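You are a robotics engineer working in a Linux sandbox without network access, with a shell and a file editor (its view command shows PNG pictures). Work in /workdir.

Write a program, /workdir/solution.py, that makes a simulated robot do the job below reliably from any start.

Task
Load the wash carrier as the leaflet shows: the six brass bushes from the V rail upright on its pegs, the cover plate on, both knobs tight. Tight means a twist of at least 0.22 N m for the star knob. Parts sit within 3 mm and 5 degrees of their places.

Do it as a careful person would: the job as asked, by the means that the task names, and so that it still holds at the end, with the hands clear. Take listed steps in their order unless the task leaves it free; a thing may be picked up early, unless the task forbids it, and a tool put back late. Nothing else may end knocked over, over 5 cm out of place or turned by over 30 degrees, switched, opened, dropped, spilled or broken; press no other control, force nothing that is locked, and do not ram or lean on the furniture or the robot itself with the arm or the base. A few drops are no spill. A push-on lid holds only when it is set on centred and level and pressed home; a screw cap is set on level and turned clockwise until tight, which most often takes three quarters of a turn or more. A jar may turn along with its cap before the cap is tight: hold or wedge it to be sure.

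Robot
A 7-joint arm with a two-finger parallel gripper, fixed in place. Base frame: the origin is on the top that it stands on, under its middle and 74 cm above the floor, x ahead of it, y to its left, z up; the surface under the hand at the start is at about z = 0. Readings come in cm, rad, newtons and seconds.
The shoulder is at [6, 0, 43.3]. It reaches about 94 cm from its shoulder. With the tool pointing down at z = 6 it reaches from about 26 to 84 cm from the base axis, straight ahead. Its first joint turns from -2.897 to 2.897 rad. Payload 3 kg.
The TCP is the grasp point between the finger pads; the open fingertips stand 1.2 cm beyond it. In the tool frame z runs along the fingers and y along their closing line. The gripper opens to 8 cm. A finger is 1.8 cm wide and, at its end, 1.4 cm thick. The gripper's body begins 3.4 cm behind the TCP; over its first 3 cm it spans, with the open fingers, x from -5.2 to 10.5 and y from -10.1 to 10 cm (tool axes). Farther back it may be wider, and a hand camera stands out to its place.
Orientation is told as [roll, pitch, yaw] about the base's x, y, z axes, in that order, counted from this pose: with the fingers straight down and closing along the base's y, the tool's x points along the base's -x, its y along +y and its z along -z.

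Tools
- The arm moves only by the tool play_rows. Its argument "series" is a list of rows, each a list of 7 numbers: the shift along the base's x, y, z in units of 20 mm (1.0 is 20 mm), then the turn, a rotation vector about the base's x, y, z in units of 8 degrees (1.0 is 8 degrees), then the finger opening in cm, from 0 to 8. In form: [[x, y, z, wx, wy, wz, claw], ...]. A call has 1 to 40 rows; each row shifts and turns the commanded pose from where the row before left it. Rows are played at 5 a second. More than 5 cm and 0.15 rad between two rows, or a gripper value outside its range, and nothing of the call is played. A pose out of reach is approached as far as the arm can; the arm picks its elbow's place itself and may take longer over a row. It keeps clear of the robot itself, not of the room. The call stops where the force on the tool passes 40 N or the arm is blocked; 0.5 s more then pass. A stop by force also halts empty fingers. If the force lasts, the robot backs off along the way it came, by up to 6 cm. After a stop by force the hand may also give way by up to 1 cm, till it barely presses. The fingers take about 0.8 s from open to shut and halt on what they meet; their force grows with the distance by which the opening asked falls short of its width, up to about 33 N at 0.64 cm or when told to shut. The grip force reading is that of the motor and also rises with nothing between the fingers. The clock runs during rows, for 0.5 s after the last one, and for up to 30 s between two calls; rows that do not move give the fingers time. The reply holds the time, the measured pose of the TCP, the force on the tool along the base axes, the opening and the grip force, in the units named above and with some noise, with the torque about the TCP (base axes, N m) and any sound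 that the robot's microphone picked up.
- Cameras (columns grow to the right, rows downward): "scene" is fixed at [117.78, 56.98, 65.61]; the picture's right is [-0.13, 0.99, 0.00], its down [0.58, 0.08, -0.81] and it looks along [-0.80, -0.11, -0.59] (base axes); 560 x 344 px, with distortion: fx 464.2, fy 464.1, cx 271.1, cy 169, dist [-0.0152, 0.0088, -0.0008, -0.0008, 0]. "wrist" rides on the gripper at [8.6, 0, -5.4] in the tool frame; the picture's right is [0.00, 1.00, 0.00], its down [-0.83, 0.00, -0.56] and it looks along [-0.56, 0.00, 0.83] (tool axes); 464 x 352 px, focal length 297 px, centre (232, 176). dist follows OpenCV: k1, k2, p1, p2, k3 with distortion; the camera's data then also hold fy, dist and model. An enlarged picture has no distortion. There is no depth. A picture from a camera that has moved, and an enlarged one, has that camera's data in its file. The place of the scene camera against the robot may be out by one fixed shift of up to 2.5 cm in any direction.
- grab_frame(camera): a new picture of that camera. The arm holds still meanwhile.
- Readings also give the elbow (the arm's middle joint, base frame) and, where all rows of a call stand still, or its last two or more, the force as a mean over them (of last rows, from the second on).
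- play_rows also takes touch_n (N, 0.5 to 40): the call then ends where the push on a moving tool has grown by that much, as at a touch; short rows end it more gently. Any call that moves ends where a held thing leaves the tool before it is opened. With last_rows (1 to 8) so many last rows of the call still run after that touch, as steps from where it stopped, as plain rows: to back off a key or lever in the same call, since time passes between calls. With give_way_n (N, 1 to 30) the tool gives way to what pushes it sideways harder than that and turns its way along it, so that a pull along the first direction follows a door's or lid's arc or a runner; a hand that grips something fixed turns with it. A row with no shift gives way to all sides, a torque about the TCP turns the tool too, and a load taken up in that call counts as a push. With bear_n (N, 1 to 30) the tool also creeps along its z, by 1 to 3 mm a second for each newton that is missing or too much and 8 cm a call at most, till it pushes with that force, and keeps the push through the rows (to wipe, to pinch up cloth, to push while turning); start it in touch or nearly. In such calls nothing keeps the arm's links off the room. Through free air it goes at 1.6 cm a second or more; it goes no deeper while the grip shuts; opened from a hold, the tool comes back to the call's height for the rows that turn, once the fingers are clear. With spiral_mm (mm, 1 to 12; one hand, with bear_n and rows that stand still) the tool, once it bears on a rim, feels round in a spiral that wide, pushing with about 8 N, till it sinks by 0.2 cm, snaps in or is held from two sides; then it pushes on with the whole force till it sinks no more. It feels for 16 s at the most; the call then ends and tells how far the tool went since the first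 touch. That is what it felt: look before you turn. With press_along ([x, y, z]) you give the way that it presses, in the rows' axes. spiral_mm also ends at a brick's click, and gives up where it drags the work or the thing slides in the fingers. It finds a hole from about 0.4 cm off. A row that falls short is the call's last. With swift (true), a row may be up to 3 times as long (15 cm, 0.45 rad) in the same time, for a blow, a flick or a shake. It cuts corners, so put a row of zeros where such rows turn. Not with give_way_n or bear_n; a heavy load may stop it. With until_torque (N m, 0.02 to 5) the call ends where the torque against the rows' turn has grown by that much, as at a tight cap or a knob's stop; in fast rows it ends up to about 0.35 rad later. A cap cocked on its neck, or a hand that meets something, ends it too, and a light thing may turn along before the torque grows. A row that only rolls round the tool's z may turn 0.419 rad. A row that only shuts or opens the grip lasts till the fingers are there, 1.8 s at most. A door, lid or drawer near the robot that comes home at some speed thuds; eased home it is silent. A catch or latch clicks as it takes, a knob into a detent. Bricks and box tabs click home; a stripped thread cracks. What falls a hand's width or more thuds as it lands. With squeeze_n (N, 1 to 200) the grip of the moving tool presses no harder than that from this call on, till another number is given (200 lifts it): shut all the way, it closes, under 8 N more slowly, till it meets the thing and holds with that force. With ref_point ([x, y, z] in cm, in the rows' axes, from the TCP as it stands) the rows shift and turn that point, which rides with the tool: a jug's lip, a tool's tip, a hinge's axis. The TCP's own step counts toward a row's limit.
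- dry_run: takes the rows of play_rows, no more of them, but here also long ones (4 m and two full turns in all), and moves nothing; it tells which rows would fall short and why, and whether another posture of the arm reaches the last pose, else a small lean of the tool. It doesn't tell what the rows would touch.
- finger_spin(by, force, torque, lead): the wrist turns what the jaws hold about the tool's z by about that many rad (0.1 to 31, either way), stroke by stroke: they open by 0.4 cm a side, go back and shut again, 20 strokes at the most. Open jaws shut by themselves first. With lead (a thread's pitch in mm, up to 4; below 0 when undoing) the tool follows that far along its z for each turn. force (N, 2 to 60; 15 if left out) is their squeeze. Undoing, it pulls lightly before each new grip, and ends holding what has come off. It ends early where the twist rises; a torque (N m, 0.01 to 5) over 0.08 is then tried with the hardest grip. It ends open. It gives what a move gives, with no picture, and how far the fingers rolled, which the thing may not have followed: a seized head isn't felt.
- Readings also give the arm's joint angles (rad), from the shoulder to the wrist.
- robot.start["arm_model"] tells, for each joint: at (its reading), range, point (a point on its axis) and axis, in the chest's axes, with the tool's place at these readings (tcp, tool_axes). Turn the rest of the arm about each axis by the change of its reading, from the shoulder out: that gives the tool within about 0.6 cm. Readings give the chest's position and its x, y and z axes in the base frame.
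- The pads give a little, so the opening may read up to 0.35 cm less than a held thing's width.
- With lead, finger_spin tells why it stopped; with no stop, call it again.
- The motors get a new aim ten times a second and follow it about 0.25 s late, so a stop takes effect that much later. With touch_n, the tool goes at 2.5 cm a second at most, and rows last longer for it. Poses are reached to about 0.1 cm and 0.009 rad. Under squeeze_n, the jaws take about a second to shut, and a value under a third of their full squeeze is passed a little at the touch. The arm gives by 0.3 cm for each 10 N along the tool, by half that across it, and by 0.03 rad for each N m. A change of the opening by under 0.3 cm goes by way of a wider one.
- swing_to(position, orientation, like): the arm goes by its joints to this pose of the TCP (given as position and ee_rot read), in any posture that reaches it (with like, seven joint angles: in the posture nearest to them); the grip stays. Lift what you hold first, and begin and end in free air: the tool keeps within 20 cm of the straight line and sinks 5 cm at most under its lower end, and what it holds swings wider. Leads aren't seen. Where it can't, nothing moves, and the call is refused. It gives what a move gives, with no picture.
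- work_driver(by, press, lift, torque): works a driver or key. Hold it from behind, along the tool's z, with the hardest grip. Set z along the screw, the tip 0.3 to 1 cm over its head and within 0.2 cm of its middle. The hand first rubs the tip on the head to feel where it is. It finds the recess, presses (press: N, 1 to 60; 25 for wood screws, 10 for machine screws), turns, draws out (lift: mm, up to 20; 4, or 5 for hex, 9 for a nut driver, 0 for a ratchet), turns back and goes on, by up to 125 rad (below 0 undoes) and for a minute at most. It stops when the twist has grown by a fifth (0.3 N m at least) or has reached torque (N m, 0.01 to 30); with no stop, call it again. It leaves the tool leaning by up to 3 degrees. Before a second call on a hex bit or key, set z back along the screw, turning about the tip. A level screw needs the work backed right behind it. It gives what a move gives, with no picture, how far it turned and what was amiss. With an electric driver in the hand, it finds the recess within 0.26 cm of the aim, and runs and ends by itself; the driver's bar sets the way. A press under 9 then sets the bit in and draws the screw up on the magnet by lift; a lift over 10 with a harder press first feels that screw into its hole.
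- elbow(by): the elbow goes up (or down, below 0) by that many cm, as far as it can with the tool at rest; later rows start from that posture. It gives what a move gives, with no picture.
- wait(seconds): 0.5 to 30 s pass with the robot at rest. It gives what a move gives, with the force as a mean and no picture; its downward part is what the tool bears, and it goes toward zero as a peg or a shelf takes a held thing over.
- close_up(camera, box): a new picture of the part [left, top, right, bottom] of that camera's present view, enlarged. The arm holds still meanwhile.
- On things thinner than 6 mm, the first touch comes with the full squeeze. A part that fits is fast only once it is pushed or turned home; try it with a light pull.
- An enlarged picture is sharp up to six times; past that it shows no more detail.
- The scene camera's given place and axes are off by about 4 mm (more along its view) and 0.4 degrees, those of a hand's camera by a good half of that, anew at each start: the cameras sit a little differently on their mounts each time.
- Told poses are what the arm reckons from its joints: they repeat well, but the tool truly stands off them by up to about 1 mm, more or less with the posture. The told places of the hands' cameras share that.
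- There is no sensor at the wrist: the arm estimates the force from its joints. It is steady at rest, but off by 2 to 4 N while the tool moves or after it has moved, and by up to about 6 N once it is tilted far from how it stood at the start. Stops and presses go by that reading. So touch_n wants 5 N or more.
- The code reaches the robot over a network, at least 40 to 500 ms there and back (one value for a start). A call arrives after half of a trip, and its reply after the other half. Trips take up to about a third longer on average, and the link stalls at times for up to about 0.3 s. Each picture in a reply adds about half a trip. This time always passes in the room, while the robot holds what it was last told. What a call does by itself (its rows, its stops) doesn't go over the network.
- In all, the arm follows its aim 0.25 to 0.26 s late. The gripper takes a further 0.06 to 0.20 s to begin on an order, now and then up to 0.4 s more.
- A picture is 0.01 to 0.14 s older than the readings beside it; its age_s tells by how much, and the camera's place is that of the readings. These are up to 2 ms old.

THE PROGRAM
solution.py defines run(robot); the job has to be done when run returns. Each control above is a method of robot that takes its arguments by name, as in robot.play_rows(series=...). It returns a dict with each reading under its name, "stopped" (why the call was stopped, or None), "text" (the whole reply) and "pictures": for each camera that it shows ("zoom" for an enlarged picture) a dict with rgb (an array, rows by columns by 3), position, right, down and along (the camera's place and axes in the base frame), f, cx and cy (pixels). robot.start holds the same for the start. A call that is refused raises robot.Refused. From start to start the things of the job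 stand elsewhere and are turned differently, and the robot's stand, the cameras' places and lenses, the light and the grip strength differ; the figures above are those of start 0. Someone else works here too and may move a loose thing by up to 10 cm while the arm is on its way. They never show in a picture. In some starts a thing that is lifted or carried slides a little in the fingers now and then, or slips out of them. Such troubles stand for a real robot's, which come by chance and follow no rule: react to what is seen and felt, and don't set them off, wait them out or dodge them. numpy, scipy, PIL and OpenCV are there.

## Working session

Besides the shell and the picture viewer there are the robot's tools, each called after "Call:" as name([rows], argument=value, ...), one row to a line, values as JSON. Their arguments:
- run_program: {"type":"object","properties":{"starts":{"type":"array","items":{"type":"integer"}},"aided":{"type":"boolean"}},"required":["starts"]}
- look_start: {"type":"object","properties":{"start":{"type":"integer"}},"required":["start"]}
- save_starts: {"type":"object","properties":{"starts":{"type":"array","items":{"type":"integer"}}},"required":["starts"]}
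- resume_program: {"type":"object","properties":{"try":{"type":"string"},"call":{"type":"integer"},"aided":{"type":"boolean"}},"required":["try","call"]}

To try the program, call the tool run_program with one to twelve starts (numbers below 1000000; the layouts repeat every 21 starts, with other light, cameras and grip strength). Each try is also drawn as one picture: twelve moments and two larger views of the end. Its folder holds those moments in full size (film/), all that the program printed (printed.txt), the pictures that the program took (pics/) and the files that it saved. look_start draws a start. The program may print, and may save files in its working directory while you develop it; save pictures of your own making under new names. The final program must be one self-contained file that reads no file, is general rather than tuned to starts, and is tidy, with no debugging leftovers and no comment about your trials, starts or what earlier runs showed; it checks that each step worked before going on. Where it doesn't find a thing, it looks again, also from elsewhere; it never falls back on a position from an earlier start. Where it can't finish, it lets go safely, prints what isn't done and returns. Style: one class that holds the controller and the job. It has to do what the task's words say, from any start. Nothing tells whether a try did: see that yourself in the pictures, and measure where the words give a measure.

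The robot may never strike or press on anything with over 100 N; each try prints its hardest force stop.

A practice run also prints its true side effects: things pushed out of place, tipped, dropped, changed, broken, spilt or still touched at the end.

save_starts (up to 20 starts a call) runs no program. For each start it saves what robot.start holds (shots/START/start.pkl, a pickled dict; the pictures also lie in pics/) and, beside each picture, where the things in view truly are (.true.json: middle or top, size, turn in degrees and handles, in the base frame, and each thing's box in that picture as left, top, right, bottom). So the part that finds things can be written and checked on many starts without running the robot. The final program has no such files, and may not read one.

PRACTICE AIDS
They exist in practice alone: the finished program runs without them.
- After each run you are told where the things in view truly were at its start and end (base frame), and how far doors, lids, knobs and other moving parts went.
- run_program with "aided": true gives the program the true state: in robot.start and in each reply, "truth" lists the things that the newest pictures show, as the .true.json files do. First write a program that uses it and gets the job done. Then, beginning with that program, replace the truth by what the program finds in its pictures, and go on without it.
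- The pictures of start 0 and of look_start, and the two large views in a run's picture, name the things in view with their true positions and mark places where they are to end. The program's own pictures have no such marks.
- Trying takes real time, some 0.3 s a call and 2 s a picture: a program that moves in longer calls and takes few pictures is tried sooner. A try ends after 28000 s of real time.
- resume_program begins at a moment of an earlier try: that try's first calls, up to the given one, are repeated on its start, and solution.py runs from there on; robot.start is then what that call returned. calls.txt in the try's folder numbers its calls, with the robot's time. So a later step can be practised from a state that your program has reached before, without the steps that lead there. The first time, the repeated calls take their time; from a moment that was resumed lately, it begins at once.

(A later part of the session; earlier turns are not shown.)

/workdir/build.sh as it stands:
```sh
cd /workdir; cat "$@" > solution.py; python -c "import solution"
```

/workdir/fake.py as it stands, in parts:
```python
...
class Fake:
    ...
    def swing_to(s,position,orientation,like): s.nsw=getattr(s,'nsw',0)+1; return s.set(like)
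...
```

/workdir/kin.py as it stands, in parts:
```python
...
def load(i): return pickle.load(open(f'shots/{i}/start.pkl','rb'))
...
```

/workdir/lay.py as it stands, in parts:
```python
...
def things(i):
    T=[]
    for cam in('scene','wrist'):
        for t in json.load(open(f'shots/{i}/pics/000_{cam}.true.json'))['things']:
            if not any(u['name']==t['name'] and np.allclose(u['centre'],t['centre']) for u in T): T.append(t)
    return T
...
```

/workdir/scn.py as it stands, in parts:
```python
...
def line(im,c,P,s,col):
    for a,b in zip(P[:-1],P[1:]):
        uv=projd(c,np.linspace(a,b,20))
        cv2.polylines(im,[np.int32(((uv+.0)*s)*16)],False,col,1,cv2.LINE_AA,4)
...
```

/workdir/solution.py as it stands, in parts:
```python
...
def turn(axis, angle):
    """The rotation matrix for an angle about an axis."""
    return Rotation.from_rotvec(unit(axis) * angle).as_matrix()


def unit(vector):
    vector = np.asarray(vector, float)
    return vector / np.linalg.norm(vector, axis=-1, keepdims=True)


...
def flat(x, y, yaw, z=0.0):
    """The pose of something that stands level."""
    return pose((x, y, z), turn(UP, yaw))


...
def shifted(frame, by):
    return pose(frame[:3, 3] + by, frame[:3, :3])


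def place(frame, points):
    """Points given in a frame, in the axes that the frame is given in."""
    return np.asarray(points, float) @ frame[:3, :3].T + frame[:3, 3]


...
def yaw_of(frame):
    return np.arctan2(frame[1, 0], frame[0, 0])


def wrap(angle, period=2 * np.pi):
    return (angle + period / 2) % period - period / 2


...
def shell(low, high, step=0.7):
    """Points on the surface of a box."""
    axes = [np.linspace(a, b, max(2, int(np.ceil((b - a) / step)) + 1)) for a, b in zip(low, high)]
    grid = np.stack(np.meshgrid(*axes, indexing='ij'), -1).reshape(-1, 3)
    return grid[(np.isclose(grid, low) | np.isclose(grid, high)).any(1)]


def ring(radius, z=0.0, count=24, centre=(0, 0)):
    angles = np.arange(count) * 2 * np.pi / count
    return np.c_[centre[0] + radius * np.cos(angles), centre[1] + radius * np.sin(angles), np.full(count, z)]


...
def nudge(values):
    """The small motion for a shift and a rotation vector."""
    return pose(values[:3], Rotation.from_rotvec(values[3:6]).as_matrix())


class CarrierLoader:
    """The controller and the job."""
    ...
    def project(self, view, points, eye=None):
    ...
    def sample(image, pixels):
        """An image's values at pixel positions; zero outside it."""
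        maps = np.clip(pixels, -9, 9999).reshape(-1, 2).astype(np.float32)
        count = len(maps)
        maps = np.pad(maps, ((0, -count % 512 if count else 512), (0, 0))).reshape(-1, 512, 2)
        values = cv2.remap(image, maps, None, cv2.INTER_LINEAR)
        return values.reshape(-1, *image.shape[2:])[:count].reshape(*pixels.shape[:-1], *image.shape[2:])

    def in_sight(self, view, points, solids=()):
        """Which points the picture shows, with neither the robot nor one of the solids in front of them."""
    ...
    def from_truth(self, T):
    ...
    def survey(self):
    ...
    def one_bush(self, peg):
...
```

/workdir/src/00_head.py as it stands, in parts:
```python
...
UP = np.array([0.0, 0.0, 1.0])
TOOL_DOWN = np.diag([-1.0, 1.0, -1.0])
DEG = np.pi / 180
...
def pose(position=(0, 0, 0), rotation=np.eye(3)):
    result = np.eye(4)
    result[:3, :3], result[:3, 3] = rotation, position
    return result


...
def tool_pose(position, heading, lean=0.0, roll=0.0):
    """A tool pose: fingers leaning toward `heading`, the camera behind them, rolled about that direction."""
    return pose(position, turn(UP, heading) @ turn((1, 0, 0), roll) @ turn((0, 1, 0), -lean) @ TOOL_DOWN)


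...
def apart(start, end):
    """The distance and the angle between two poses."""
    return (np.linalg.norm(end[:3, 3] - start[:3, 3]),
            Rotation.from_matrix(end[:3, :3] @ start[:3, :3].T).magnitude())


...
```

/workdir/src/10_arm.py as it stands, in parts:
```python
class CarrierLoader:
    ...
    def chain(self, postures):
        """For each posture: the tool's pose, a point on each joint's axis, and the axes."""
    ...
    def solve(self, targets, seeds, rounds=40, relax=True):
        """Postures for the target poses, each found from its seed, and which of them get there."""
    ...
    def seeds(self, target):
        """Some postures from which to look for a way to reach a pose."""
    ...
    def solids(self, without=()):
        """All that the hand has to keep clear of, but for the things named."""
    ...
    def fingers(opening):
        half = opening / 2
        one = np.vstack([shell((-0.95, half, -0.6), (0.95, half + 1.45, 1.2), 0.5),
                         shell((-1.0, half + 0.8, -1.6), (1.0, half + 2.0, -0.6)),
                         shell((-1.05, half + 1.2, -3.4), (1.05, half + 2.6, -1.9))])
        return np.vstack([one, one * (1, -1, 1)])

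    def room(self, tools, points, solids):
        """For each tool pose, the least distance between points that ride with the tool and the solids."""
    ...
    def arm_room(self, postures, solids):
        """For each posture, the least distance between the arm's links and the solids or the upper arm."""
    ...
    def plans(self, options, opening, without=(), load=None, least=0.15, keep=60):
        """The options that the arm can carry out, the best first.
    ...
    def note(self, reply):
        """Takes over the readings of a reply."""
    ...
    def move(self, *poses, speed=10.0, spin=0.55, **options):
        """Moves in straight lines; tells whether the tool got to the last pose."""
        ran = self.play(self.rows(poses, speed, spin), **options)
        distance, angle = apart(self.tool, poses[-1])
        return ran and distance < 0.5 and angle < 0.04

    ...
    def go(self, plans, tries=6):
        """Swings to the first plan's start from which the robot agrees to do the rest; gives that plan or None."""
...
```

```bash
cd /workdir && cat >> tmp/sw.py <<'EOF'
print('-----')
pts=np.vstack([m.hand_body,m.fingers(8)])
def info(q0,q):
    P=np.linspace(q0,q,30); T=m.chain(P)[0]; so=m.solids(('table',))
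    return (T[0,:3,3],T[-1,:3,3],m.room(T,pts,so).min(),m.arm_room(P,so).min(), np.minimum(q-m.low,m.high-q).min(),q)
acc=[]
for s in (12,15,18):
    for q0,q,q1,dt,txt,st in pickle.load(open(f'runs/010_start{s}/sw.pkl','rb')):
        if q1 is None: print(txt,*info(q0,q))
        else: acc.append(info(q0,q)[2:5])
print(np.sort(acc,0)[:5].T)
print(*info(np.array([0.17,0.26,0.63,2.76,2.42,-0.23,-0.87]),np.array([0.73,-0.1,0,2.2,1.38,0.02,-0.75])))
print(m.low,m.high)
EOF
python tmp/sw.py 2>/dev/null | sed -n '/-----/,$p'
```

```text
-----
it found no way there; nothing moved [ 37.   -43.3   28.21] [ 26.27 -12.22  26.41] 3.027544 3.709258270263672 0.07288684467526929 [-0.13 -0.35 -1.15  2.96 -2.47 -0.32  1.06]
it found no way there; nothing moved [ 41.26 -26.6   27.77] [ 30.34 -12.4   18.77] 8.973215 3.5519142150878906 0.05237391718264384 [ 0.66 -0.63 -1.56  2.98 -1.35  0.65 -3.41]
it found no way there; nothing moved [ 41.39 -16.23  28.37] [ 16.38 -27.23  19.43] 10.305176 5.123786926269531 0.10900563508492311 [-0.03 -0.84 -1.59  2.93 -1.4   0.86 -3.41]
[[5.38 5.38 5.45 5.52 5.56]
 [2.42 2.45 3.68 3.73 3.73]
 [0.03 0.04 0.04 0.05 0.06]]
[25.22 12.66 15.45] [57.08 34.66 54.16] 4.5049744 8.174880027770996 0.59596 [ 0.73 -0.1   0.    2.2   1.38  0.02 -0.75]
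[-2.86 -1.73 -2.86  0.1  -2.86 -0.58 -3.65] [2.86 1.73 2.86 3.04 2.86 3.12 2.08]
```

```bash
cd /workdir && python - <<'EOF'
import pickle,numpy as np
np.set_printoptions(precision=2,suppress=True,linewidth=150)
A=[(q,q1) for s in (12,15,18) for q0,q,q1,dt,txt,st in pickle.load(open(f'runs/010_start{s}/sw.pkl','rb')) if q1 is not None]
Q=np.array([a[0] for a in A]);Q1=np.array([a[1] for a in A])
for i in np.argsort(-Q[:,3])[:6]: print(Q[i],Q1[i])
print(Q1.min(0),Q1.max(0))
EOF
cat > tmp/t3.py <<'EOF'
import sys; sys.path.insert(0,'.')
import runpy, fake, numpy as np, types
S=types.SimpleNamespace(**runpy.run_path('runs/007_start19/solution.py'))
f=fake.Fake(19,S); m=S.CarrierLoader(f); f.m=m
m.say=lambda w:None; m.pr=lambda *a:None; m.T=f.start["truth"]; m.snap=lambda *a,**k:m.latest["wrist"]
o=f.swing_to
def sw(position,orientation,like): print(np.round(position,1),np.round(like,2)); return o(position,orientation,like)
m.from_truth(m.T); m.survey(); f.swing_to=sw; m.one_bush(0)
EOF
python tmp/t3.py
```

```text
[-1.02 -0.57  0.    3.   -0.    0.71  0.51] [-1.01 -0.58 -0.01  3.   -0.01  0.71  0.52]
[-0.73 -0.26  0.06  3.    1.46  0.41 -2.25] [-0.69 -0.27  0.02  3.    1.45  0.41 -2.25]
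[ 0.39 -0.23 -0.7   2.99 -0.42  0.36 -3.39] [ 0.41 -0.23 -0.72  2.98 -0.44  0.36 -3.38]
[-0.53 -0.38  0.1   2.98  0.07  0.54  0.96] [-0.52 -0.38  0.09  2.98  0.07  0.54  0.97]
[ 0.19 -0.52 -1.01  2.97 -0.81  0.63 -3.38] [ 0.18 -0.52 -1.    2.98 -0.81  0.62 -3.37]
[-1.25 -0.83  0.88  2.97  0.78  0.94  1.76] [-1.28 -0.85  0.92  2.97  0.81  0.96  1.74]
[-1.59 -0.85 -2.13  0.89 -2.68 -0.54 -3.5 ] [1.09 1.32 0.92 3.   2.63 2.03 2.01]
[68.8 15.  15.4] [ 0.16  1.    0.06  1.19  0.05  1.46 -2.95]
[55.9  2.1 24.9] [ 0.39  0.45 -0.23  1.95 -0.29  1.34 -1.83]
[69.2 -8.6 15.1] [ 0.43  1.07 -0.45  1.38 -0.5   1.35 -0.82]
[57.3 -3.2 23.5] [ 0.19  0.22 -0.33  2.45 -1.31  0.17 -1.18]
[35.4 -0.2 17.9] [ 0.56  0.33 -0.71  2.54 -2.57 -0.41 -0.95]
```

```bash
cd /workdir && cat > src/dev_res.py <<'EOF'
    def work(self):
        np.set_printoptions(precision=2, suppress=True, linewidth=170)
        self.from_truth(self.robot.start['truth'])
        self.move(pose(self.tool[:3, 3] * (1, 1, 0) + UP * 42, self.tool[:3, :3]), speed=18)
        b = -0.9
        at = lambda r, z, h: tool_pose((6 + r * np.cos(b), r * np.sin(b), z), b + h * DEG)
        home = lambda z, h: self.go(self.plans([{'cost': 0, 'poses': [at(42, z, h)]}], 8))
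        if self.robot.start['position'][1] < 10:
            for z, h in ((12, 0), (12, 90), (12, 180), (18, 0), (18, 90), (22, -90)):
                home(z, h)
                for r in (30, 27, 24, 21):
                    ok = self.move(at(r, z, h)); print(z, h, r, ok, np.array(apart(self.tool, at(r, z, h))), self.joints, self.reply.get('text')[:0], self.stopped)
                    if not ok: break
                self.move(at(42, z, h))
        else:
            for r, z, h in ((29.4, 18, 0), (29.4, 18, 90), (26, 13, 0), (26, 13, 90), (26, 13, 180), (24, 20, 90)):
                T = at(r, z, h); seeds = self.seeds(T); q, ok = self.solve(np.tile(T, (len(seeds), 1, 1)), seeds); seen = []
                for g in q[ok]:
                    if any(np.abs(g - s).max() < 0.5 for s in seen): continue
                    seen.append(g)
                    if not home(z + 3, h): return print('no home')
                    try:
                        self.note(self.robot.swing_to(position=T[:3, 3].tolist(), orientation=Rotation.from_matrix(T[:3, :3] @ TOOL_DOWN).as_euler('xyz').tolist(), like=g.tolist()))
                        print(r, z, h, g, 'ok', self.joints)
                    except self.robot.Refused as e: print(r, z, h, g, 'REFUSED')


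def run(robot):
    CarrierLoader(robot).work()
EOF
sh build.sh src/00_head.py src/10_arm.py src/20_vision.py src/dev_job2.py src/dev_bush.py src/dev_res.py; python -c "
import pickle
for i in (12,15): print(pickle.load(open(f'shots/{i}/start.pkl','rb'))['position'])"
```

```text
[46.36, -14.43, 31.04]
[52.1, 12.98, 34.67]
```

Call:
run_program(starts=[12,15], aided=true)

```text
start 12: the program ran to its end; ended at 80 s after 35 calls; force stops 0; side effects: none; picture: runs/011_start12/film.png
truly, at the start (base frame, cm): wash carrier middle [51.1, -15.1, 5.2], turned -5.0 degrees; brass bush middle [29.0, 5.0, 5.9], turned 90.0 degrees; brass bush middle [36.6, 5.0, 5.9], turned 90.0 degrees; brass bush middle [44.2, 5.0, 5.9], turned 90.0 degrees; brass bush middle [51.8, 5.0, 5.9], turned 90.0 degrees; brass bush middle [59.4, 5.0, 5.9], turned 90.0 degrees; brass bush middle [67.0, 5.0, 5.9], turned 90.0 degrees; blue cover plate middle [87.2, -6.6, 2.2], turned 104.0 degrees; star knob middle [25.6, -9.2, 1.1], turned -151.0 degrees; star knob middle [17.9, -5.6, 1.1], turned 4.0 degrees; leaflet middle [52.5, 23.5, 13.3], turned -3.0 degrees
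truly, at the end (base frame, cm): wash carrier middle [51.1, -15.1, 5.2], turned -5.0 degrees; brass bush middle [29.0, 5.0, 5.9], turned 90.0 degrees; brass bush middle [36.6, 5.0, 5.9], turned 90.0 degrees; brass bush middle [44.2, 5.0, 5.9], turned 90.0 degrees; brass bush middle [51.8, 5.0, 5.9], turned 90.0 degrees; brass bush middle [59.4, 5.0, 5.9], turned 90.0 degrees; brass bush middle [67.0, 5.0, 5.9], turned 90.0 degrees; blue cover plate middle [87.2, -6.6, 2.2], turned 104.0 degrees; star knob middle [25.6, -9.2, 1.1], turned -151.0 degrees; star knob middle [17.9, -5.6, 1.1], turned 4.0 degrees
12 0 30 True [0.1 0. ] [-0.89  0.27  0.15  2.93  0.6  -0.08 -0.44]  None
12 0 27 True [0.1  0.01] [-1.06  0.27  0.32  3.01  0.58 -0.14 -0.43]  None
12 0 24 True [0.04 0.  ] [-1.38  0.34  0.71  3.03  0.96 -0.27 -0.75]  None
12 0 21 True [0.18 0.01] [-1.77  0.61  1.05  3.04  1.2  -0.56 -1.05]  None
12 90 30 True [0.08 0.  ] [-0.9   0.27  0.11  2.95  0.42 -0.08 -1.88]  None
12 90 27 True [0.09 0.01] [-1.04  0.26  0.24  3.03  0.38 -0.15 -1.85]  None
12 90 24 True [0.09 0.  ] [-1.4   0.35  0.72  3.03  0.98 -0.28 -2.33]  None
12 90 21 True [0.1  0.01] [-1.77  0.63  1.05  3.03  1.2  -0.58 -2.62]  None
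12 180 30 True [0.13 0.01] [-0.89  0.27 -0.13  2.94 -0.47 -0.09 -2.8 ]  None
12 180 27 True [0.06 0.01] [-0.76  0.26 -0.26  3.02 -0.45 -0.14 -2.81]  None
12 180 24 True [0.04 0.  ] [-1.1   0.31 -0.13  2.82 -1.98 -0.04 -1.5 ]  None
12 180 21 True [0.07 0.  ] [-1.29  0.29  0.04  2.86 -2.2   0.02 -1.29]  None
18 0 30 True [0.09 0.  ] [-0.86 -0.04 -0.04  3.02 -0.    0.16  0.  ]  None
18 0 27 True [0.1 0. ] [-2.06 -0.5   1.58  2.99  1.32  0.52 -0.86]  None
18 0 24 False [1.   0.01] [-1.94 -0.96  1.66  3.03  1.57  0.94 -0.91]  None
18 90 30 True [0.07 0.01] [-0.93 -0.05  0.02  3.02 -0.03  0.16 -1.54]  None
18 90 27 True [0.1  0.01] [-2.06 -0.55  1.59  2.99  1.35  0.57 -2.45]  None
18 90 24 False [0.98 0.01] [-1.95 -0.95  1.65  3.03  1.57  0.94 -2.49]  None
22 -90 30 True [0.06 0.  ] [-1.19 -0.26  0.38  3.03  0.27  0.36  1.4 ]  None
22 -90 27 True [0.08 0.01] [-1.81 -0.72  1.29  3.03  1.18  0.76  0.82]  None
22 -90 24 False [2.02 0.  ] [-1.88 -1.25  1.51  3.03  1.47  1.26  0.71]  None

start 15: the program ran to its end; ended at 130 s after 31 calls; force stops 0; side effects: none; picture: runs/011_start15/film.png
truly, at the start (base frame, cm): wash carrier middle [55.0, -1.1, 5.2], turned 171.0 degrees; brass bush middle [29.0, 15.0, 5.9], turned 90.0 degrees; brass bush middle [36.6, 15.0, 5.9], turned 90.0 degrees; brass bush middle [44.2, 15.0, 5.9], turned 90.0 degrees; brass bush middle [51.8, 15.0, 5.9], turned 90.0 degrees; brass bush middle [59.4, 15.0, 5.9], turned 90.0 degrees; brass bush middle [67.0, 15.0, 5.9], turned 90.0 degrees; blue cover plate middle [90.8, 8.7, 2.2], turned -151.0 degrees; star knob middle [29.9, -4.4, 1.1], turned -76.0 degrees; star knob middle [19.1, -0.8, 1.1], turned -96.0 degrees; leaflet middle [46.3, 31.8, 13.3], turned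 5.0 degrees
truly, at the end (base frame, cm): wash carrier middle [55.0, -1.1, 5.2], turned 171.0 degrees; brass bush middle [29.0, 15.0, 5.9], turned 90.0 degrees; brass bush middle [36.6, 15.0, 5.9], turned 90.0 degrees; brass bush middle [44.2, 15.0, 5.9], turned 90.0 degrees; brass bush middle [51.8, 15.0, 5.9], turned 90.0 degrees; brass bush middle [59.4, 15.0, 5.9], turned 90.0 degrees; brass bush middle [67.0, 15.0, 5.9], turned 90.0 degrees; blue cover plate middle [90.8, 8.7, 2.2], turned -151.0 degrees; star knob middle [29.9, -4.4, 1.1], turned -76.0 degrees; star knob middle [19.1, -0.8, 1.1], turned -96.0 degrees
29.4 18 0 [-0.58  0.29 -0.41  2.51 -2.83 -0.38 -3.5 ] ok [-0.62  0.29 -0.35  2.51 -2.88 -0.38 -3.45]
29.4 18 90 [-1.22  0.29  0.41  2.51  2.83 -0.38  1.92] ok [-1.17  0.28  0.35  2.51  2.88 -0.38  1.88]
26 13 0 [-1.26  0.24  0.02  2.91 -1.48  0.    1.13] ok [-1.23  0.23 -0.01  2.91 -1.44 -0.    1.1 ]
26 13 0 [-0.82  0.37 -0.17  2.59 -2.83 -0.2  -3.53] ok [-0.83  0.37 -0.15  2.58 -2.88 -0.2  -3.47]
26 13 0 [-0.53  0.24 -0.02  2.91  1.48  0.   -1.13] ok [-0.53  0.23 -0.02  2.91  1.48  0.01 -1.14]
26 13 0 [-1.07  0.36  0.36  2.64  2.45 -0.2  -2.3 ] ok [-1.13  0.36  0.46  2.7   2.22 -0.2  -2.02]
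26 13 90 [-1.24  0.36  0.61  2.76  1.96 -0.22 -3.3 ] ok [-1.27  0.36  0.64  2.78  1.89 -0.22 -3.23]
26 13 90 [-1.26  0.24  0.02  2.91 -1.48  0.   -0.44] ok [-1.31  0.24  0.06  2.9  -1.52  0.02 -0.4 ]
26 13 90 [-0.73  0.36 -0.36  2.64 -2.45 -0.2   0.72] ok [-0.66  0.36 -0.47  2.69 -2.24 -0.2   0.48]
26 13 90 [-0.53  0.24 -0.02  2.91  1.48  0.   -2.7 ] ok [-0.54  0.23 -0.02  2.91  1.48  0.01 -2.7 ]
26 13 90 [-0.98  0.37  0.17  2.59  2.83 -0.2   1.96] ok [-0.98  0.37  0.15  2.58  2.88 -0.2   1.9 ]
26 13 180 [-1.07  0.36  0.36  2.64  2.45 -0.2   0.85] ok [-1.04  0.36  0.3   2.62  2.56 -0.2   0.72]
26 13 180 [-1.26  0.24  0.02  2.91 -1.48  0.   -2.01] ok [-1.3   0.24  0.05  2.91 -1.46  0.01 -2.02]
26 13 180 [-0.73  0.36 -0.36  2.64 -2.45 -0.2  -0.85] ok [-0.68  0.36 -0.43  2.67 -2.31 -0.2  -1.02]
26 13 180 [-0.6   0.23  0.04  2.91  1.46 -0.01  2.02] ok [-0.54  0.24 -0.01  2.9   1.51  0.    1.97]
```

```bash
cd /workdir
for s in 0 1 15 19; do grep -A2 "survey:" runs/007_start$s/log.txt | tail -2 | cut -c1-200; done
cat > lg.py <<'EOF'
import pickle,numpy as np,cv2
def load(run):
    out=[]
    with open(f'/workdir/runs/{run}/log.pkl','rb') as f:
        while True:
            try: n,v,T=pickle.load(f)
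            except EOFError: return out
            v['rgb']=v['rgb'].astype(np.float32); out.append((n,v,T))
def save(f,ims,cols=2,scale=1):
    ims=[cv2.resize(np.clip(i,0,255).astype(np.uint8),None,fx=scale,fy=scale,interpolation=cv2.INTER_AREA if scale<1 else cv2.INTER_CUBIC) for i in ims]
    ims=[np.dstack([i]*3) if i.ndim==2 else i for i in ims]
    h=max(i.shape[0] for i in ims);w=max(i.shape[1] for i in ims)
    M=np.zeros((h*((len(ims)+cols-1)//cols),w*min(cols,len(ims)),3),np.uint8)
    for k,i in enumerate(ims): M[(k//cols)*h:(k//cols)*h+i.shape[0],(k%cols)*w:(k%cols)*w+i.shape[1]]=i
    cv2.imwrite(f,M[...,::-1])
EOF
python -c "
from lg import *
save('tmp/m.png',[v['rgb'] for s in (0,1,15,19) for n,v,T in load(f'007_start{s}')[:4]],4)"
```

```text
[42.3 37.1  0. ] 31.0
[4.23291066e+01 3.70389356e+01 7.45341440e-03] 31.15432013109439 0.9850074962518741 [ 0.04323327 -0.02228452  0.19321794] [0.02407478 0.01334917 0.1062701 ]
[ 23.4 -43.7   0. ] -48.0
[ 2.33804629e+01 -4.37588442e+01 -1.32358673e-02] -47.711557605530565 0.9865671641791045 [-0.09210726  0.04615182 -0.35714059] [ 0.13443625 -0.05402281 -0.03651174]
[55.  -1.1  0. ] -9.0
[ 5.49295947e+01 -1.10525699e+00 -4.50611129e-03] -9.025477006080354 0.9851190476190477 [-0.08586711 -0.03300872 -0.26193597] [ 0.24144355  0.4440671  -0.30687775]
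[44.9 -1.8  0. ] 16.999999999999986
[44.97455804 -1.76627672 -0.13224304] 17.38266040437077 0.9865269461077845 [-0.03193183  0.12223653  0.1414618 ] [0.31960402 0.16488406 0.29699473]
```

View /workdir/tmp/m.png

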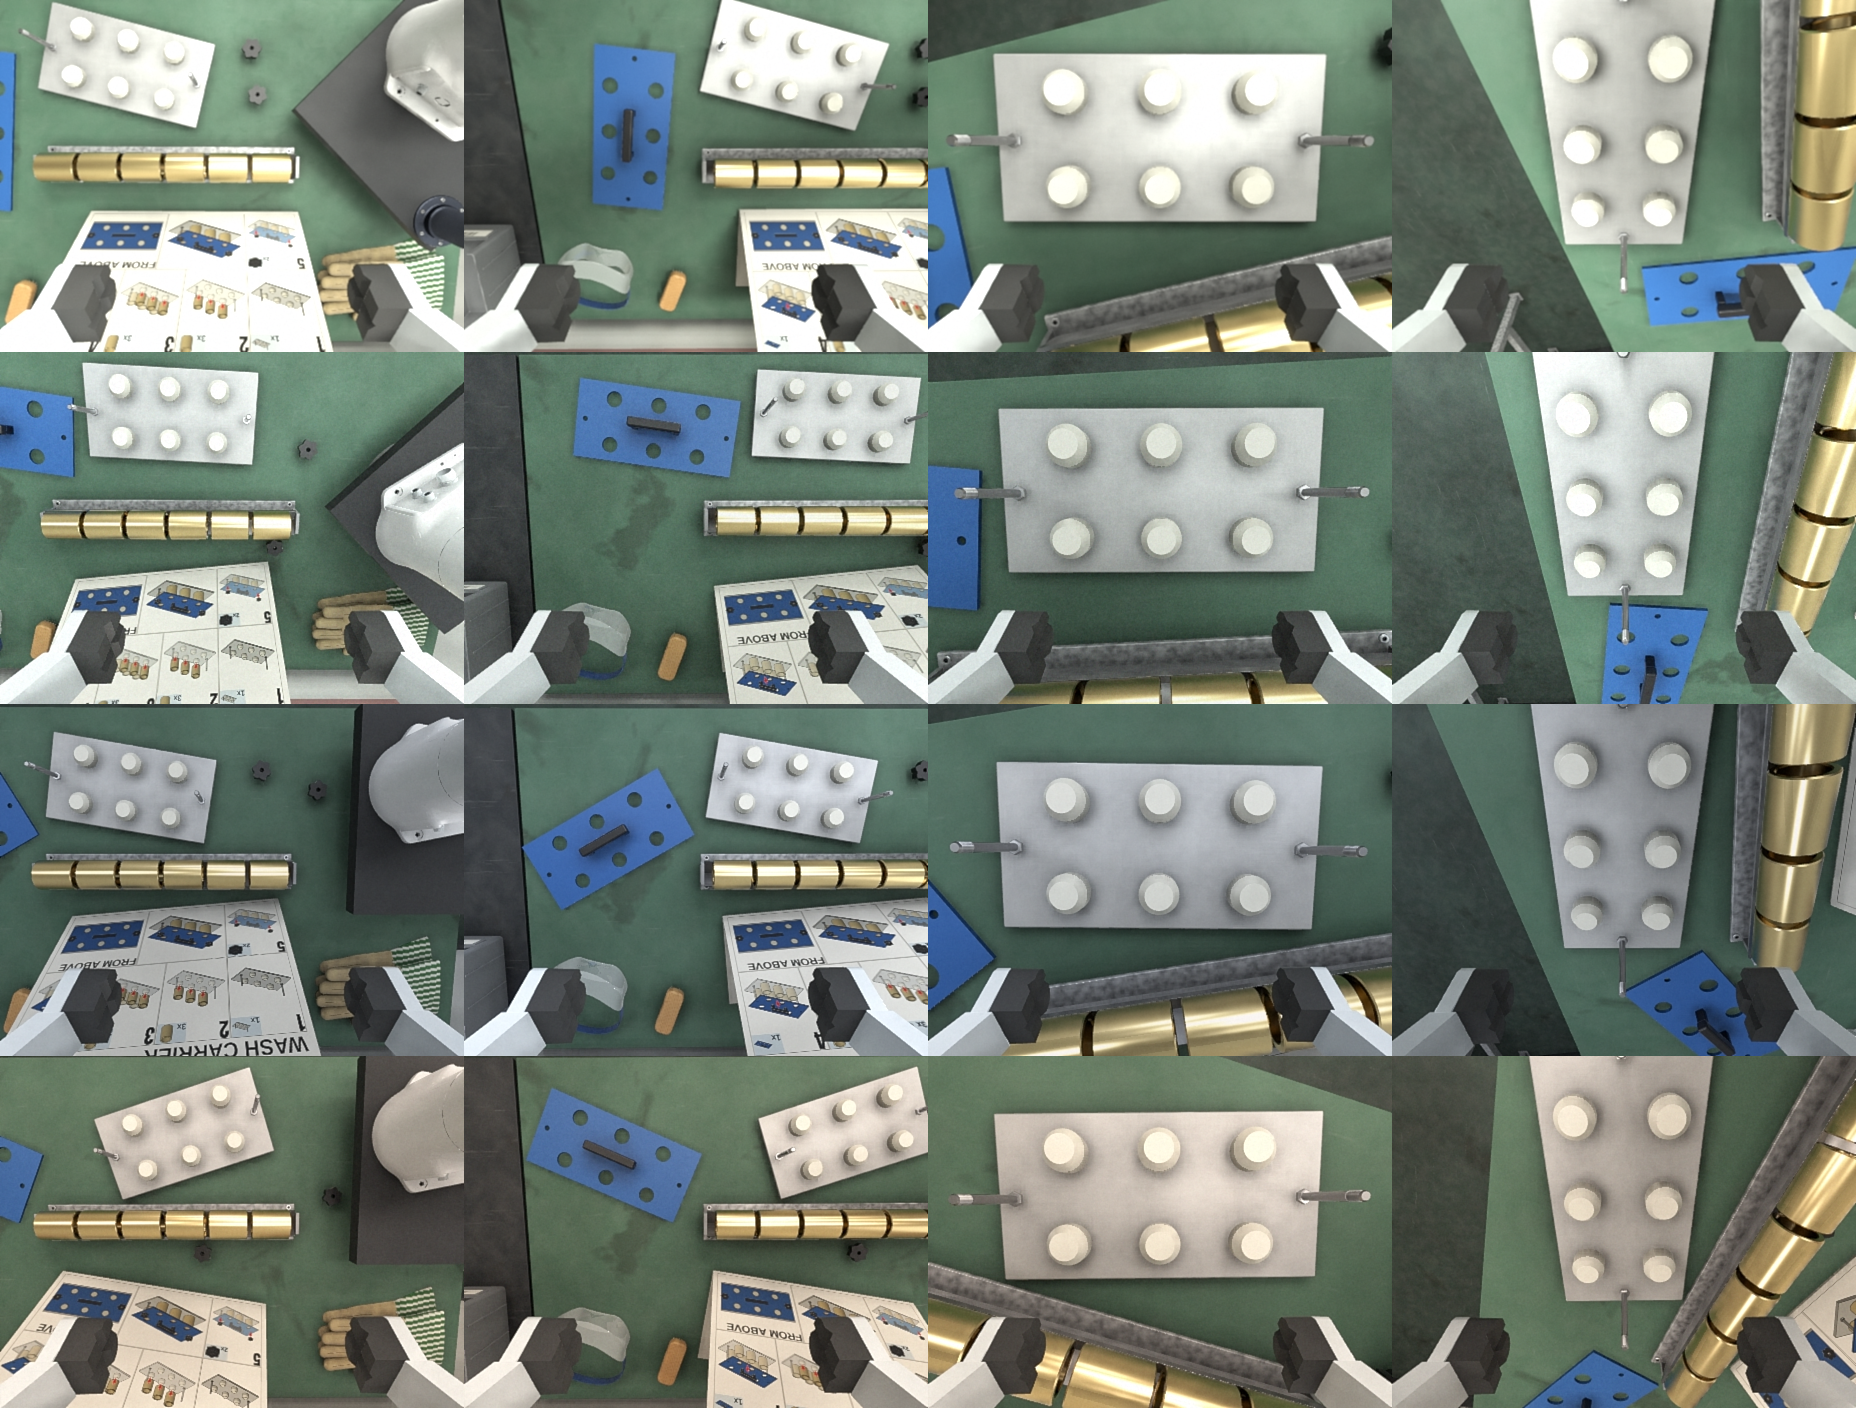

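```bash
cd /workdir && grep "^pick" runs/007_start15/log.txt | cut -c24-; python -c "
from lg import *
ims=[]
for s,k in ((15,1),(15,2),(0,0),(1,5)):
    L=load(f'007_start{s}')
    for name in ('pre','lift','above','stood','over'):
        ims.append([v['rgb'] for n,v,T in L if n==name][k])
save('tmp/m.png',ims,5,0.8)"
```

```text
 ['30 0 1.8 0.5', '30 -7 1.5 0.7']
2 ['30 0 1.3 0.8', '30 7 1.2 1.2']
['30 7 1.5 1.2', '26 7 1.5 1.7']
 ['30 7 1.1 1.6', '26 7 1.1 1.8']
5 ['30 0 1.3 1.1', '30 -7 1.4 1.4']
 ['30 -7 1.5 1.3', '30 -14 1.2 1.8']
```

View /workdir/tmp/m.png

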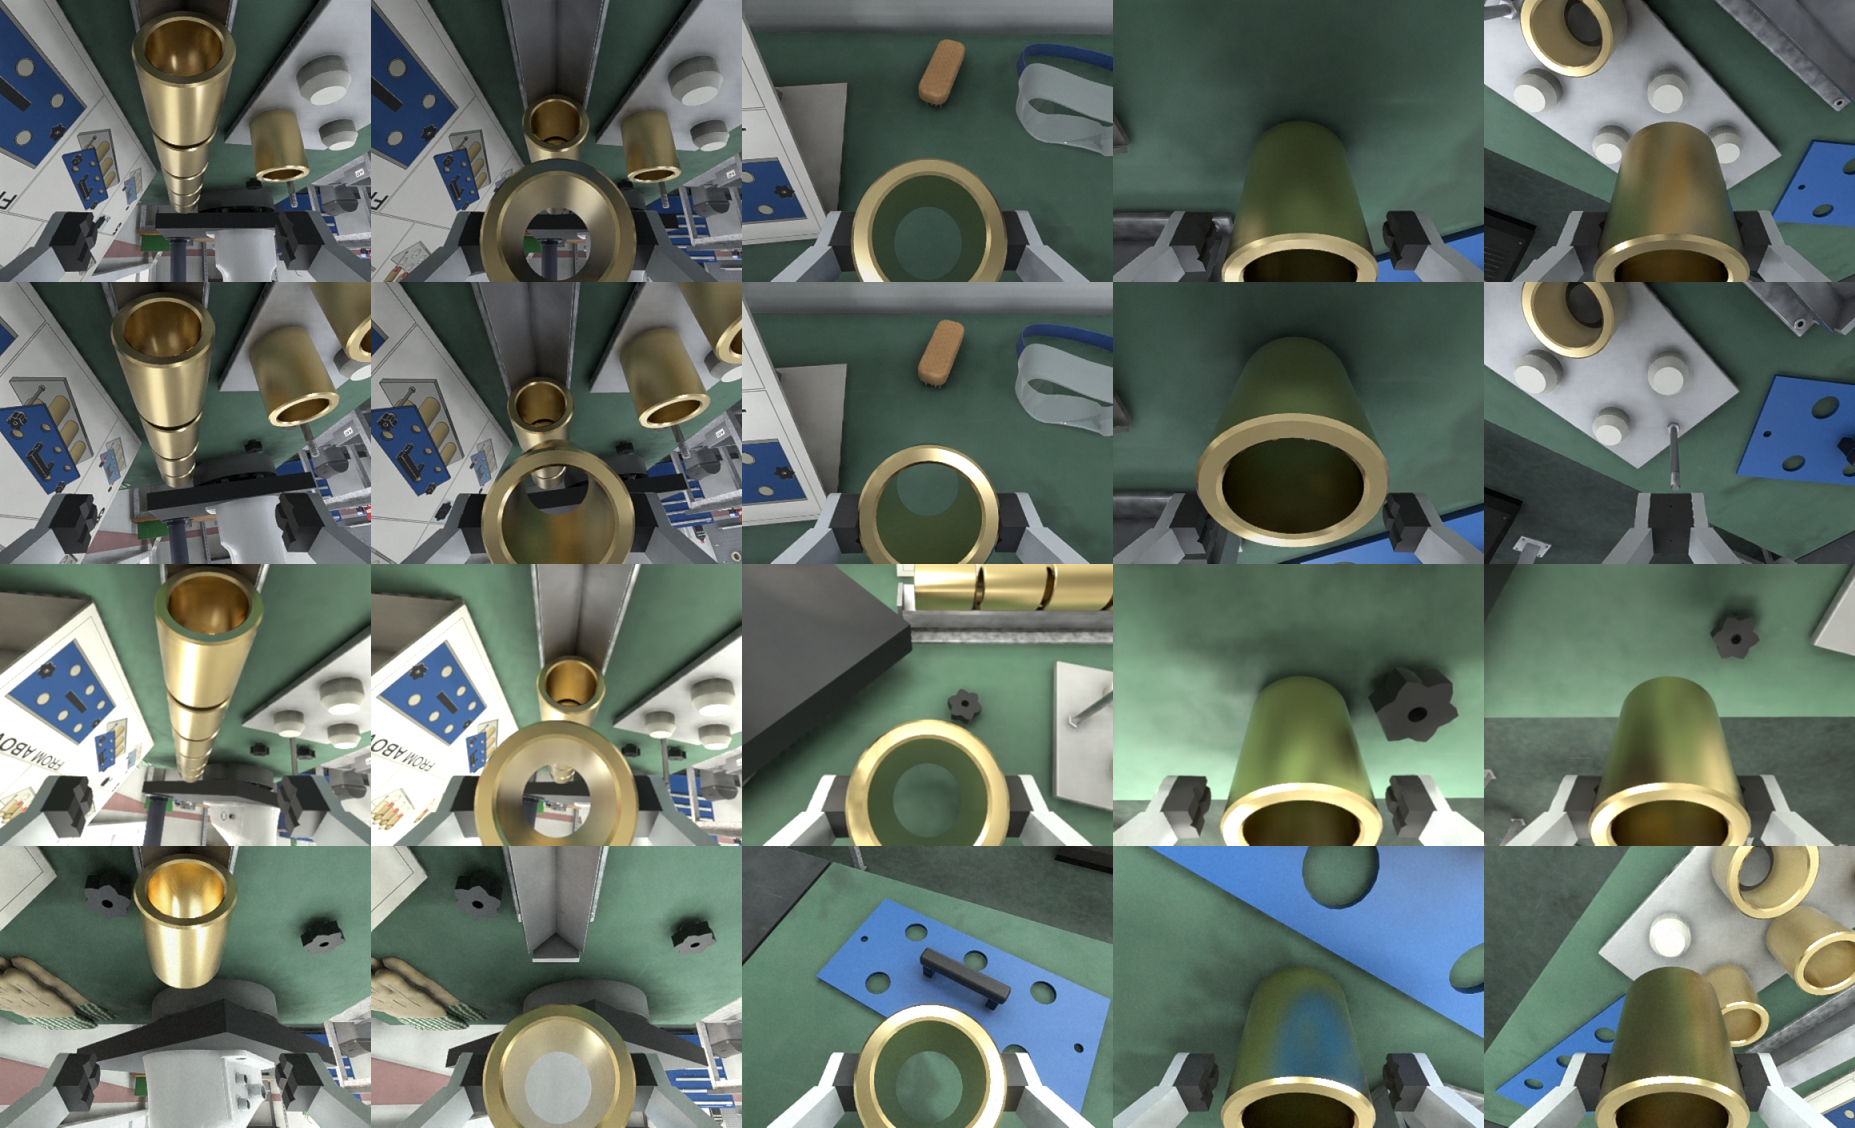

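```bash
cd /workdir && cat > tmp/col.py <<'EOF'
import sys; sys.path.insert(0,'.')
import solution as S, fake, numpy as np, json, lg
from lay import things
np.set_printoptions(precision=2,suppress=True,linewidth=200)
def stats(m,v,T,tag):
    rgb=v['rgb']; r,g,b=np.moveaxis(rgb,2,0)
    gr=(g-(r+b)/2)/(g+5); mask=(gr>0.15)&(g>r*1.08)&(g>b*1.08)&(v['open']>0)
    mat=np.median(rgb[mask],0); gain=np.array([68,110,84])/mat
    out=[]
    def at(p):
        p=np.array(p,float); ok=m.in_sight(v,p)
        return np.median(m.sample(rgb,m.project(v,p[ok])),0)*gain if ok.any() else np.full(3,np.nan)
    for name,pts in (('wash carrier',[(x,y,1.4) for x in(-13,-4.3,4.3,13) for y in (-6.5,0,6.5)]),('blue cover plate',[(x,y,.5) for x in(-12,12) for y in (-5,5)]),('star knob',S.ring(0.9,2.2)),('brass bush',S.ring(0.8,8.5))):
        c=[at(S.place(S.flat(*t['centre'][:2],np.radians(t['yaw'])),pts)) for t in T if t['name']==name]
        c=[x for x in c if not np.isnan(x[0])]
        out.append(' '.join('%3d'%x for x in c[0]) if c else ' '*11)
    print(tag,mat.astype(int),'%.2f'%mask.mean(),'|',' | '.join(out))
for i in range(0,20):
    f=fake.Fake(i,S); m=S.CarrierLoader(f); stats(m,m.latest['wrist'],things(i),'%2d'%i)
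for s in (0,1,15,19):
    for n,v,T in lg.load(f'007_start{s}')[:2]: stats(m,v,T,'r%d'%s)
EOF
python tmp/col.py
```

```text
 0 [122 159 129] 0.31 | 141 176 165 |  50 110 156 |  93 116 106 | 135 151  99
 1 [ 84 114  95] 0.30 | 167 204 186 |  55 112 160 |             | 172 189 123
 2 [ 95 124 103] 0.27 | 122 151 135 |  52 112 161 |             | 130 146  92
 3 [ 88 115  93] 0.13 | 127 157 142 |  48 100 144 |             |            
 4 [ 90 125 111] 0.32 | 133 164 144 |             |  44  55  51 | 151 170 118
 5 [65 85 70] 0.28 | 167 206 186 |  50 112 169 |             | 236 265 178
 6 [ 91 118 100] 0.20 | 122 153 136 |  81 109 107 |             |            
 7 [71 91 73] 0.24 | 173 217 198 |  52 108 158 |             | 158 175 109
 8 [65 84 68] 0.27 | 173 215 197 |             |             | 179 200 127
 9 [71 94 80] 0.29 | 160 197 176 |  58 116 168 |             | 167 185 115
10 [ 82 108  92] 0.26 | 161 202 180 |  54 111 159 |             | 179 202 132
11 [ 77 105  97] 0.12 | 139 173 154 |  48 102 149 |             | 157 174 110
12 [ 91 113  94] 0.20 | 147 185 166 |  53 113 163 |             | 151 168 106
13 [68 85 70] 0.34 | 157 195 179 |  49 109 166 |             | 173 192 122
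14 [63 87 78] 0.27 | 154 188 169 |  52 109 162 |             | 147 160 101
15 [71 95 84] 0.24 | 169 210 188 |  53 110 158 |             | 157 173 108
16 [65 88 76] 0.35 | 184 226 203 |  59 119 172 |  58  72  65 | 162 178 111
17 [61 77 66] 0.13 |             |             |             |            
18 [62 83 67] 0.20 | 171 211 191 |  54 119 175 |             | 180 199 128
19 [83 98 78] 0.22 | 156 193 151 |             |  63  82  74 | 162 190 120
r0 [117 152 124] 0.32 | 139 174 156 |  45 101 146 |  79  99  89 | 148 184 169
r0 [ 93 120  98] 0.38 | 184 232 213 |  52 107 155 |  74  93  85 | 186 233 191
r1 [ 91 121 102] 0.37 | 165 208 186 |  58 117 163 |  49  63  55 | 180 210 155
r1 [ 81 109  91] 0.41 | 183 224 203 |  69 125 168 |  52  65  58 | 208 247 191
r15 [67 89 79] 0.32 | 167 209 185 |  57 116 165 |  66  85  76 | 242 283 213
r15 [ 79 104  92] 0.36 | 174 219 195 |  59 115 161 |  66  83  76 | 204 241 162
r19 [ 85 102  82] 0.39 | 172 221 198 |  55 113 162 |  45  57  51 | 201 269 224
r19 [ 85 102  81] 0.39 | 176 225 203 |  63 119 166 |  49  62  57 | 188 225 157
```

```bash
cd /workdir && cat > tmp/k.py <<'EOF'
import sys; sys.path.insert(0,'.')
import solution as S, fake, numpy as np, lg, cv2
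m=S.CarrierLoader(fake.Fake(0,S))
def ortho(v,F,ra,rb,s,gamma=0.6):
    A,B=np.meshgrid(np.arange(*ra,1/s),np.arange(*rb,1/s)[::-1])
    im=m.sample(v['rgb'],m.project(v,S.place(F,np.dstack([A,B,0*A]))))
    im=(255*(im/255)**gamma).astype(np.uint8); ov=im.copy()
    for x in np.arange(np.ceil(ra[0]),ra[1]): cv2.line(ov,(int((x-ra[0])*s),0),(int((x-ra[0])*s),999),(255,0,0) if x==0 else (0,255,255))
    for y in np.arange(np.ceil(rb[0]),rb[1]): cv2.line(ov,(0,int((rb[1]-y)*s)),(1999,int((rb[1]-y)*s)),(255,0,0) if y==0 else (0,255,255))
    return cv2.addWeighted(im,.75,ov,.25,0)
if __name__=='__main__':
    L=lg.load('007_start0'); g=lambda n,k=0:[v for a,v,T in L if a==n][k]
    m.mount['wrist']=S.nudge([0.043,-0.022,0.193,*np.radians([0.024,0.013,0.106])])
    ims=[ortho(g('stood'),S.flat(27.8,18,0,2.2),(-3,3),(-3,3),70),ortho(g('stood'),S.flat(27.8,18,0,0.8),(-3,3),(-3,3),70)]
    L=lg.load('007_start1'); m.mount['wrist']=S.nudge([-0.092,0.046,-0.357,*np.radians([0.134,-0.054,-0.037])])
    v=g('above',5); C=S.flat(49,-66.7,np.radians(-53))
    ims+=[ortho(g('pre',5),S.flat(27.2,-11.6,0,2.2),(-3,3),(-3,3),70),ortho(v,C@S.pose((0,0,4.4)),(-6,6),(-3,3),35),ortho(v,C@S.pose((0,0.8,0),S.turn((1,0,0),np.pi/2)),(-6,6),(-1,5),35),ortho(v,C@S.pose((0,-0.8,0),S.turn((1,0,0),np.pi/2)),(-6,6),(-1,5),35)]
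    lg.save('tmp/m.png',ims,3)
EOF
python tmp/k.py
```

```text
(no output)
```

View /workdir/tmp/m.png

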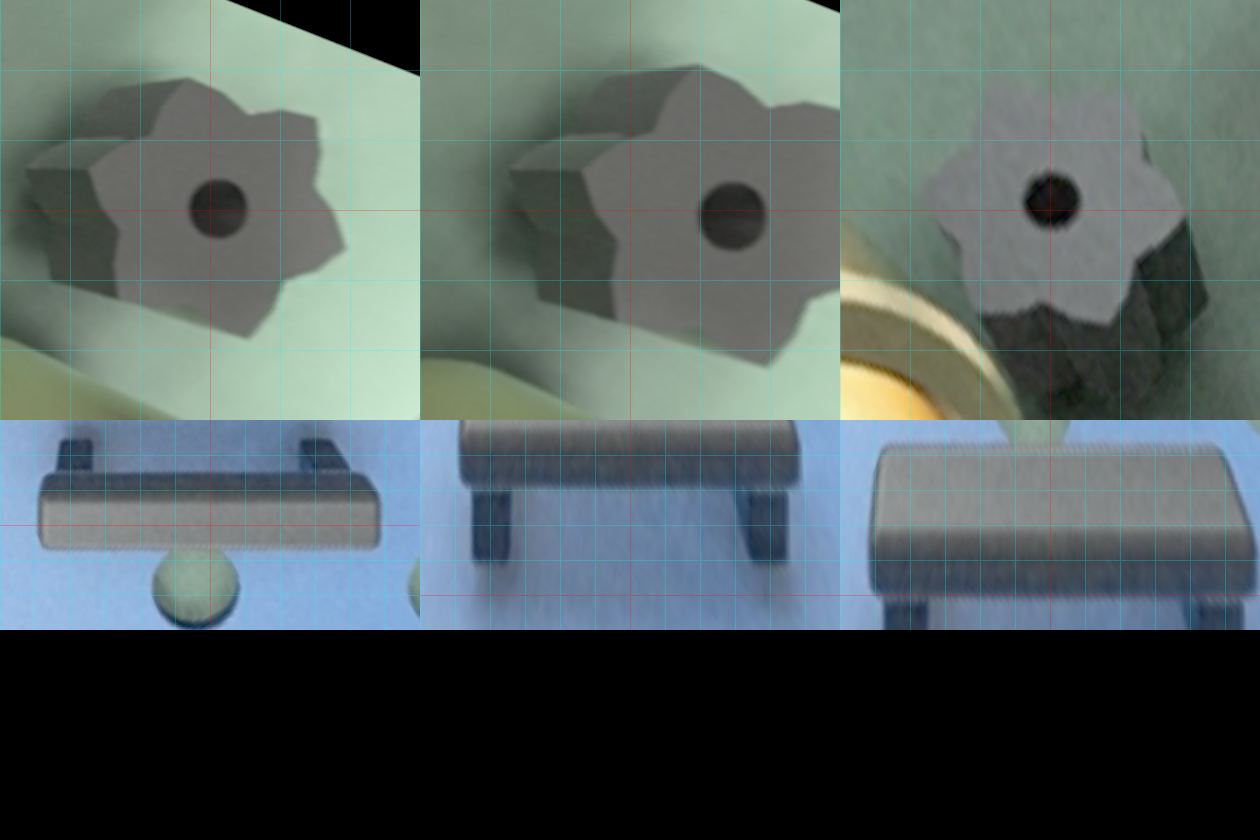

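```bash
cd /workdir
cat > tmp/c.py <<'EOF'
import sys; sys.path.insert(0,'.')
import solution as S, fake, numpy as np
from solution import *
from lay import things
for i in range(20):
    f=fake.Fake(i,S); m=S.CarrierLoader(f); m.from_truth(things(i)); m.bushes=[]; m.filled=list(range(6))
    def grasps(cover):
        o=[]
        for h in (0,np.pi):
            for lean in (0,-12,-24,-34,12,24):
                g=tool_pose(place(cover,(0,0,3.7)),yaw_of(cover)+h,lean*DEG)@pose((0,0,-0.3))
                back=unit((m.shoulder-g[:3,3])*(1,1,0))
                o.append({'cost':abs(lean)*0.02,'lean':lean,'poses':[shifted(g,UP*7),g]})
        old=m.cover; m.cover=cover; p=m.plans(o,5.0); m.cover=old
        return p
    c=m.cover; d=(m.shoulder-c[:3,3])*(1,1,0); r=np.linalg.norm(d); ang=abs(wrap(yaw_of(c)-np.arctan2(d[1],d[0]),np.pi))/DEG
    plate=shell((-15.5,-7.3,0.3),(15.5,7.3,0.3),1); so=m.solids(('table','plate','handle'))
    res='none'
    for k in range(0,12):
        best=None
        for a in ((0,) if k==0 else (0,-20,20,-40,40,-60,60)):
            sh=turn(UP,a*DEG)@unit(d)*k
            room=m.room([shifted(c,sh*t) for t in (0.33,0.66,1)],plate,so).min()
            if room<0.7: continue
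            p=grasps(shifted(c,sh))
            if p: best=(k,a,round(float(room),1),p[0]['lean'],round(p[0]['cost'],1),round(p[0]['posture'][3],2)); break
        if best: res=best; break
    print(i,'r %.1f ang %d'%(r,ang),res,'dist' in f.start['pictures']['wrist'],round(f.start['pictures']['wrist']['f']))
EOF
python tmp/c.py | sed 's/np.float64//g'
```

```text
0 r 83.2 ang 75 (4, 0, 1.3, -24, (2.2), (0.91)) False 297
1 r 79.4 ang 4 (0, 0, 2.6, 12, (0.7), (1.15)) False 297
2 r 84.4 ang 51 (2, 0, 5.9, -34, (2.4), (0.96)) False 297
3 r 83.4 ang 12 (0, 0, 99.0, 24, (1.6), (1.03)) False 297
4 r 84.1 ang 82 (6, 0, 2.1, -12, (1.5), (0.94)) False 297
5 r 83.2 ang 7 (0, 0, 2.9, 24, (1.4), (1.06)) False 297
6 r 84.3 ang 6 (0, 0, 2.3, 24, (2.9), (0.95)) False 297
7 r 85.4 ang 48 (3, 0, 8.9, -34, (1.9), (0.99)) False 297
8 r 83.5 ang 13 (0, 0, 3.2, 24, (1.8), (1.02)) False 297
9 r 83.6 ang 12 (0, 0, 8.5, 24, (1.7), (1.01)) False 297
10 r 84.5 ang 16 (0, 0, 3.1, -34, (2.2), (1.05)) False 297
11 r 84.2 ang 74 (5, 0, 0.9, -24, (2.0), (0.93)) False 297
12 r 81.5 ang 71 (2, 0, 2.2, -24, (2.1), (0.94)) False 297
13 r 84.5 ang 84 (6, 0, 3.8, 12, (2.5), (0.88)) False 297
14 r 84.6 ang 58 (5, 60, 1.0, -34, (3.0), (0.93)) False 297
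15 r 85.2 ang 23 (1, 0, 2.5, -34, (5.9), (1.03)) False 297
16 r 79.4 ang 88 (2, 0, 2.5, 0, (1.1), (0.98)) False 297
17 r 83.4 ang 50 (1, 0, 4.2, -34, (2.3), (0.97)) False 297
18 r 77.9 ang 30 (0, 0, 3.6, 12, (0.8), (1.23)) False 297
19 r 83.9 ang 25 (0, 0, 4.3, -34, (2.2), (1.05)) False 297
```

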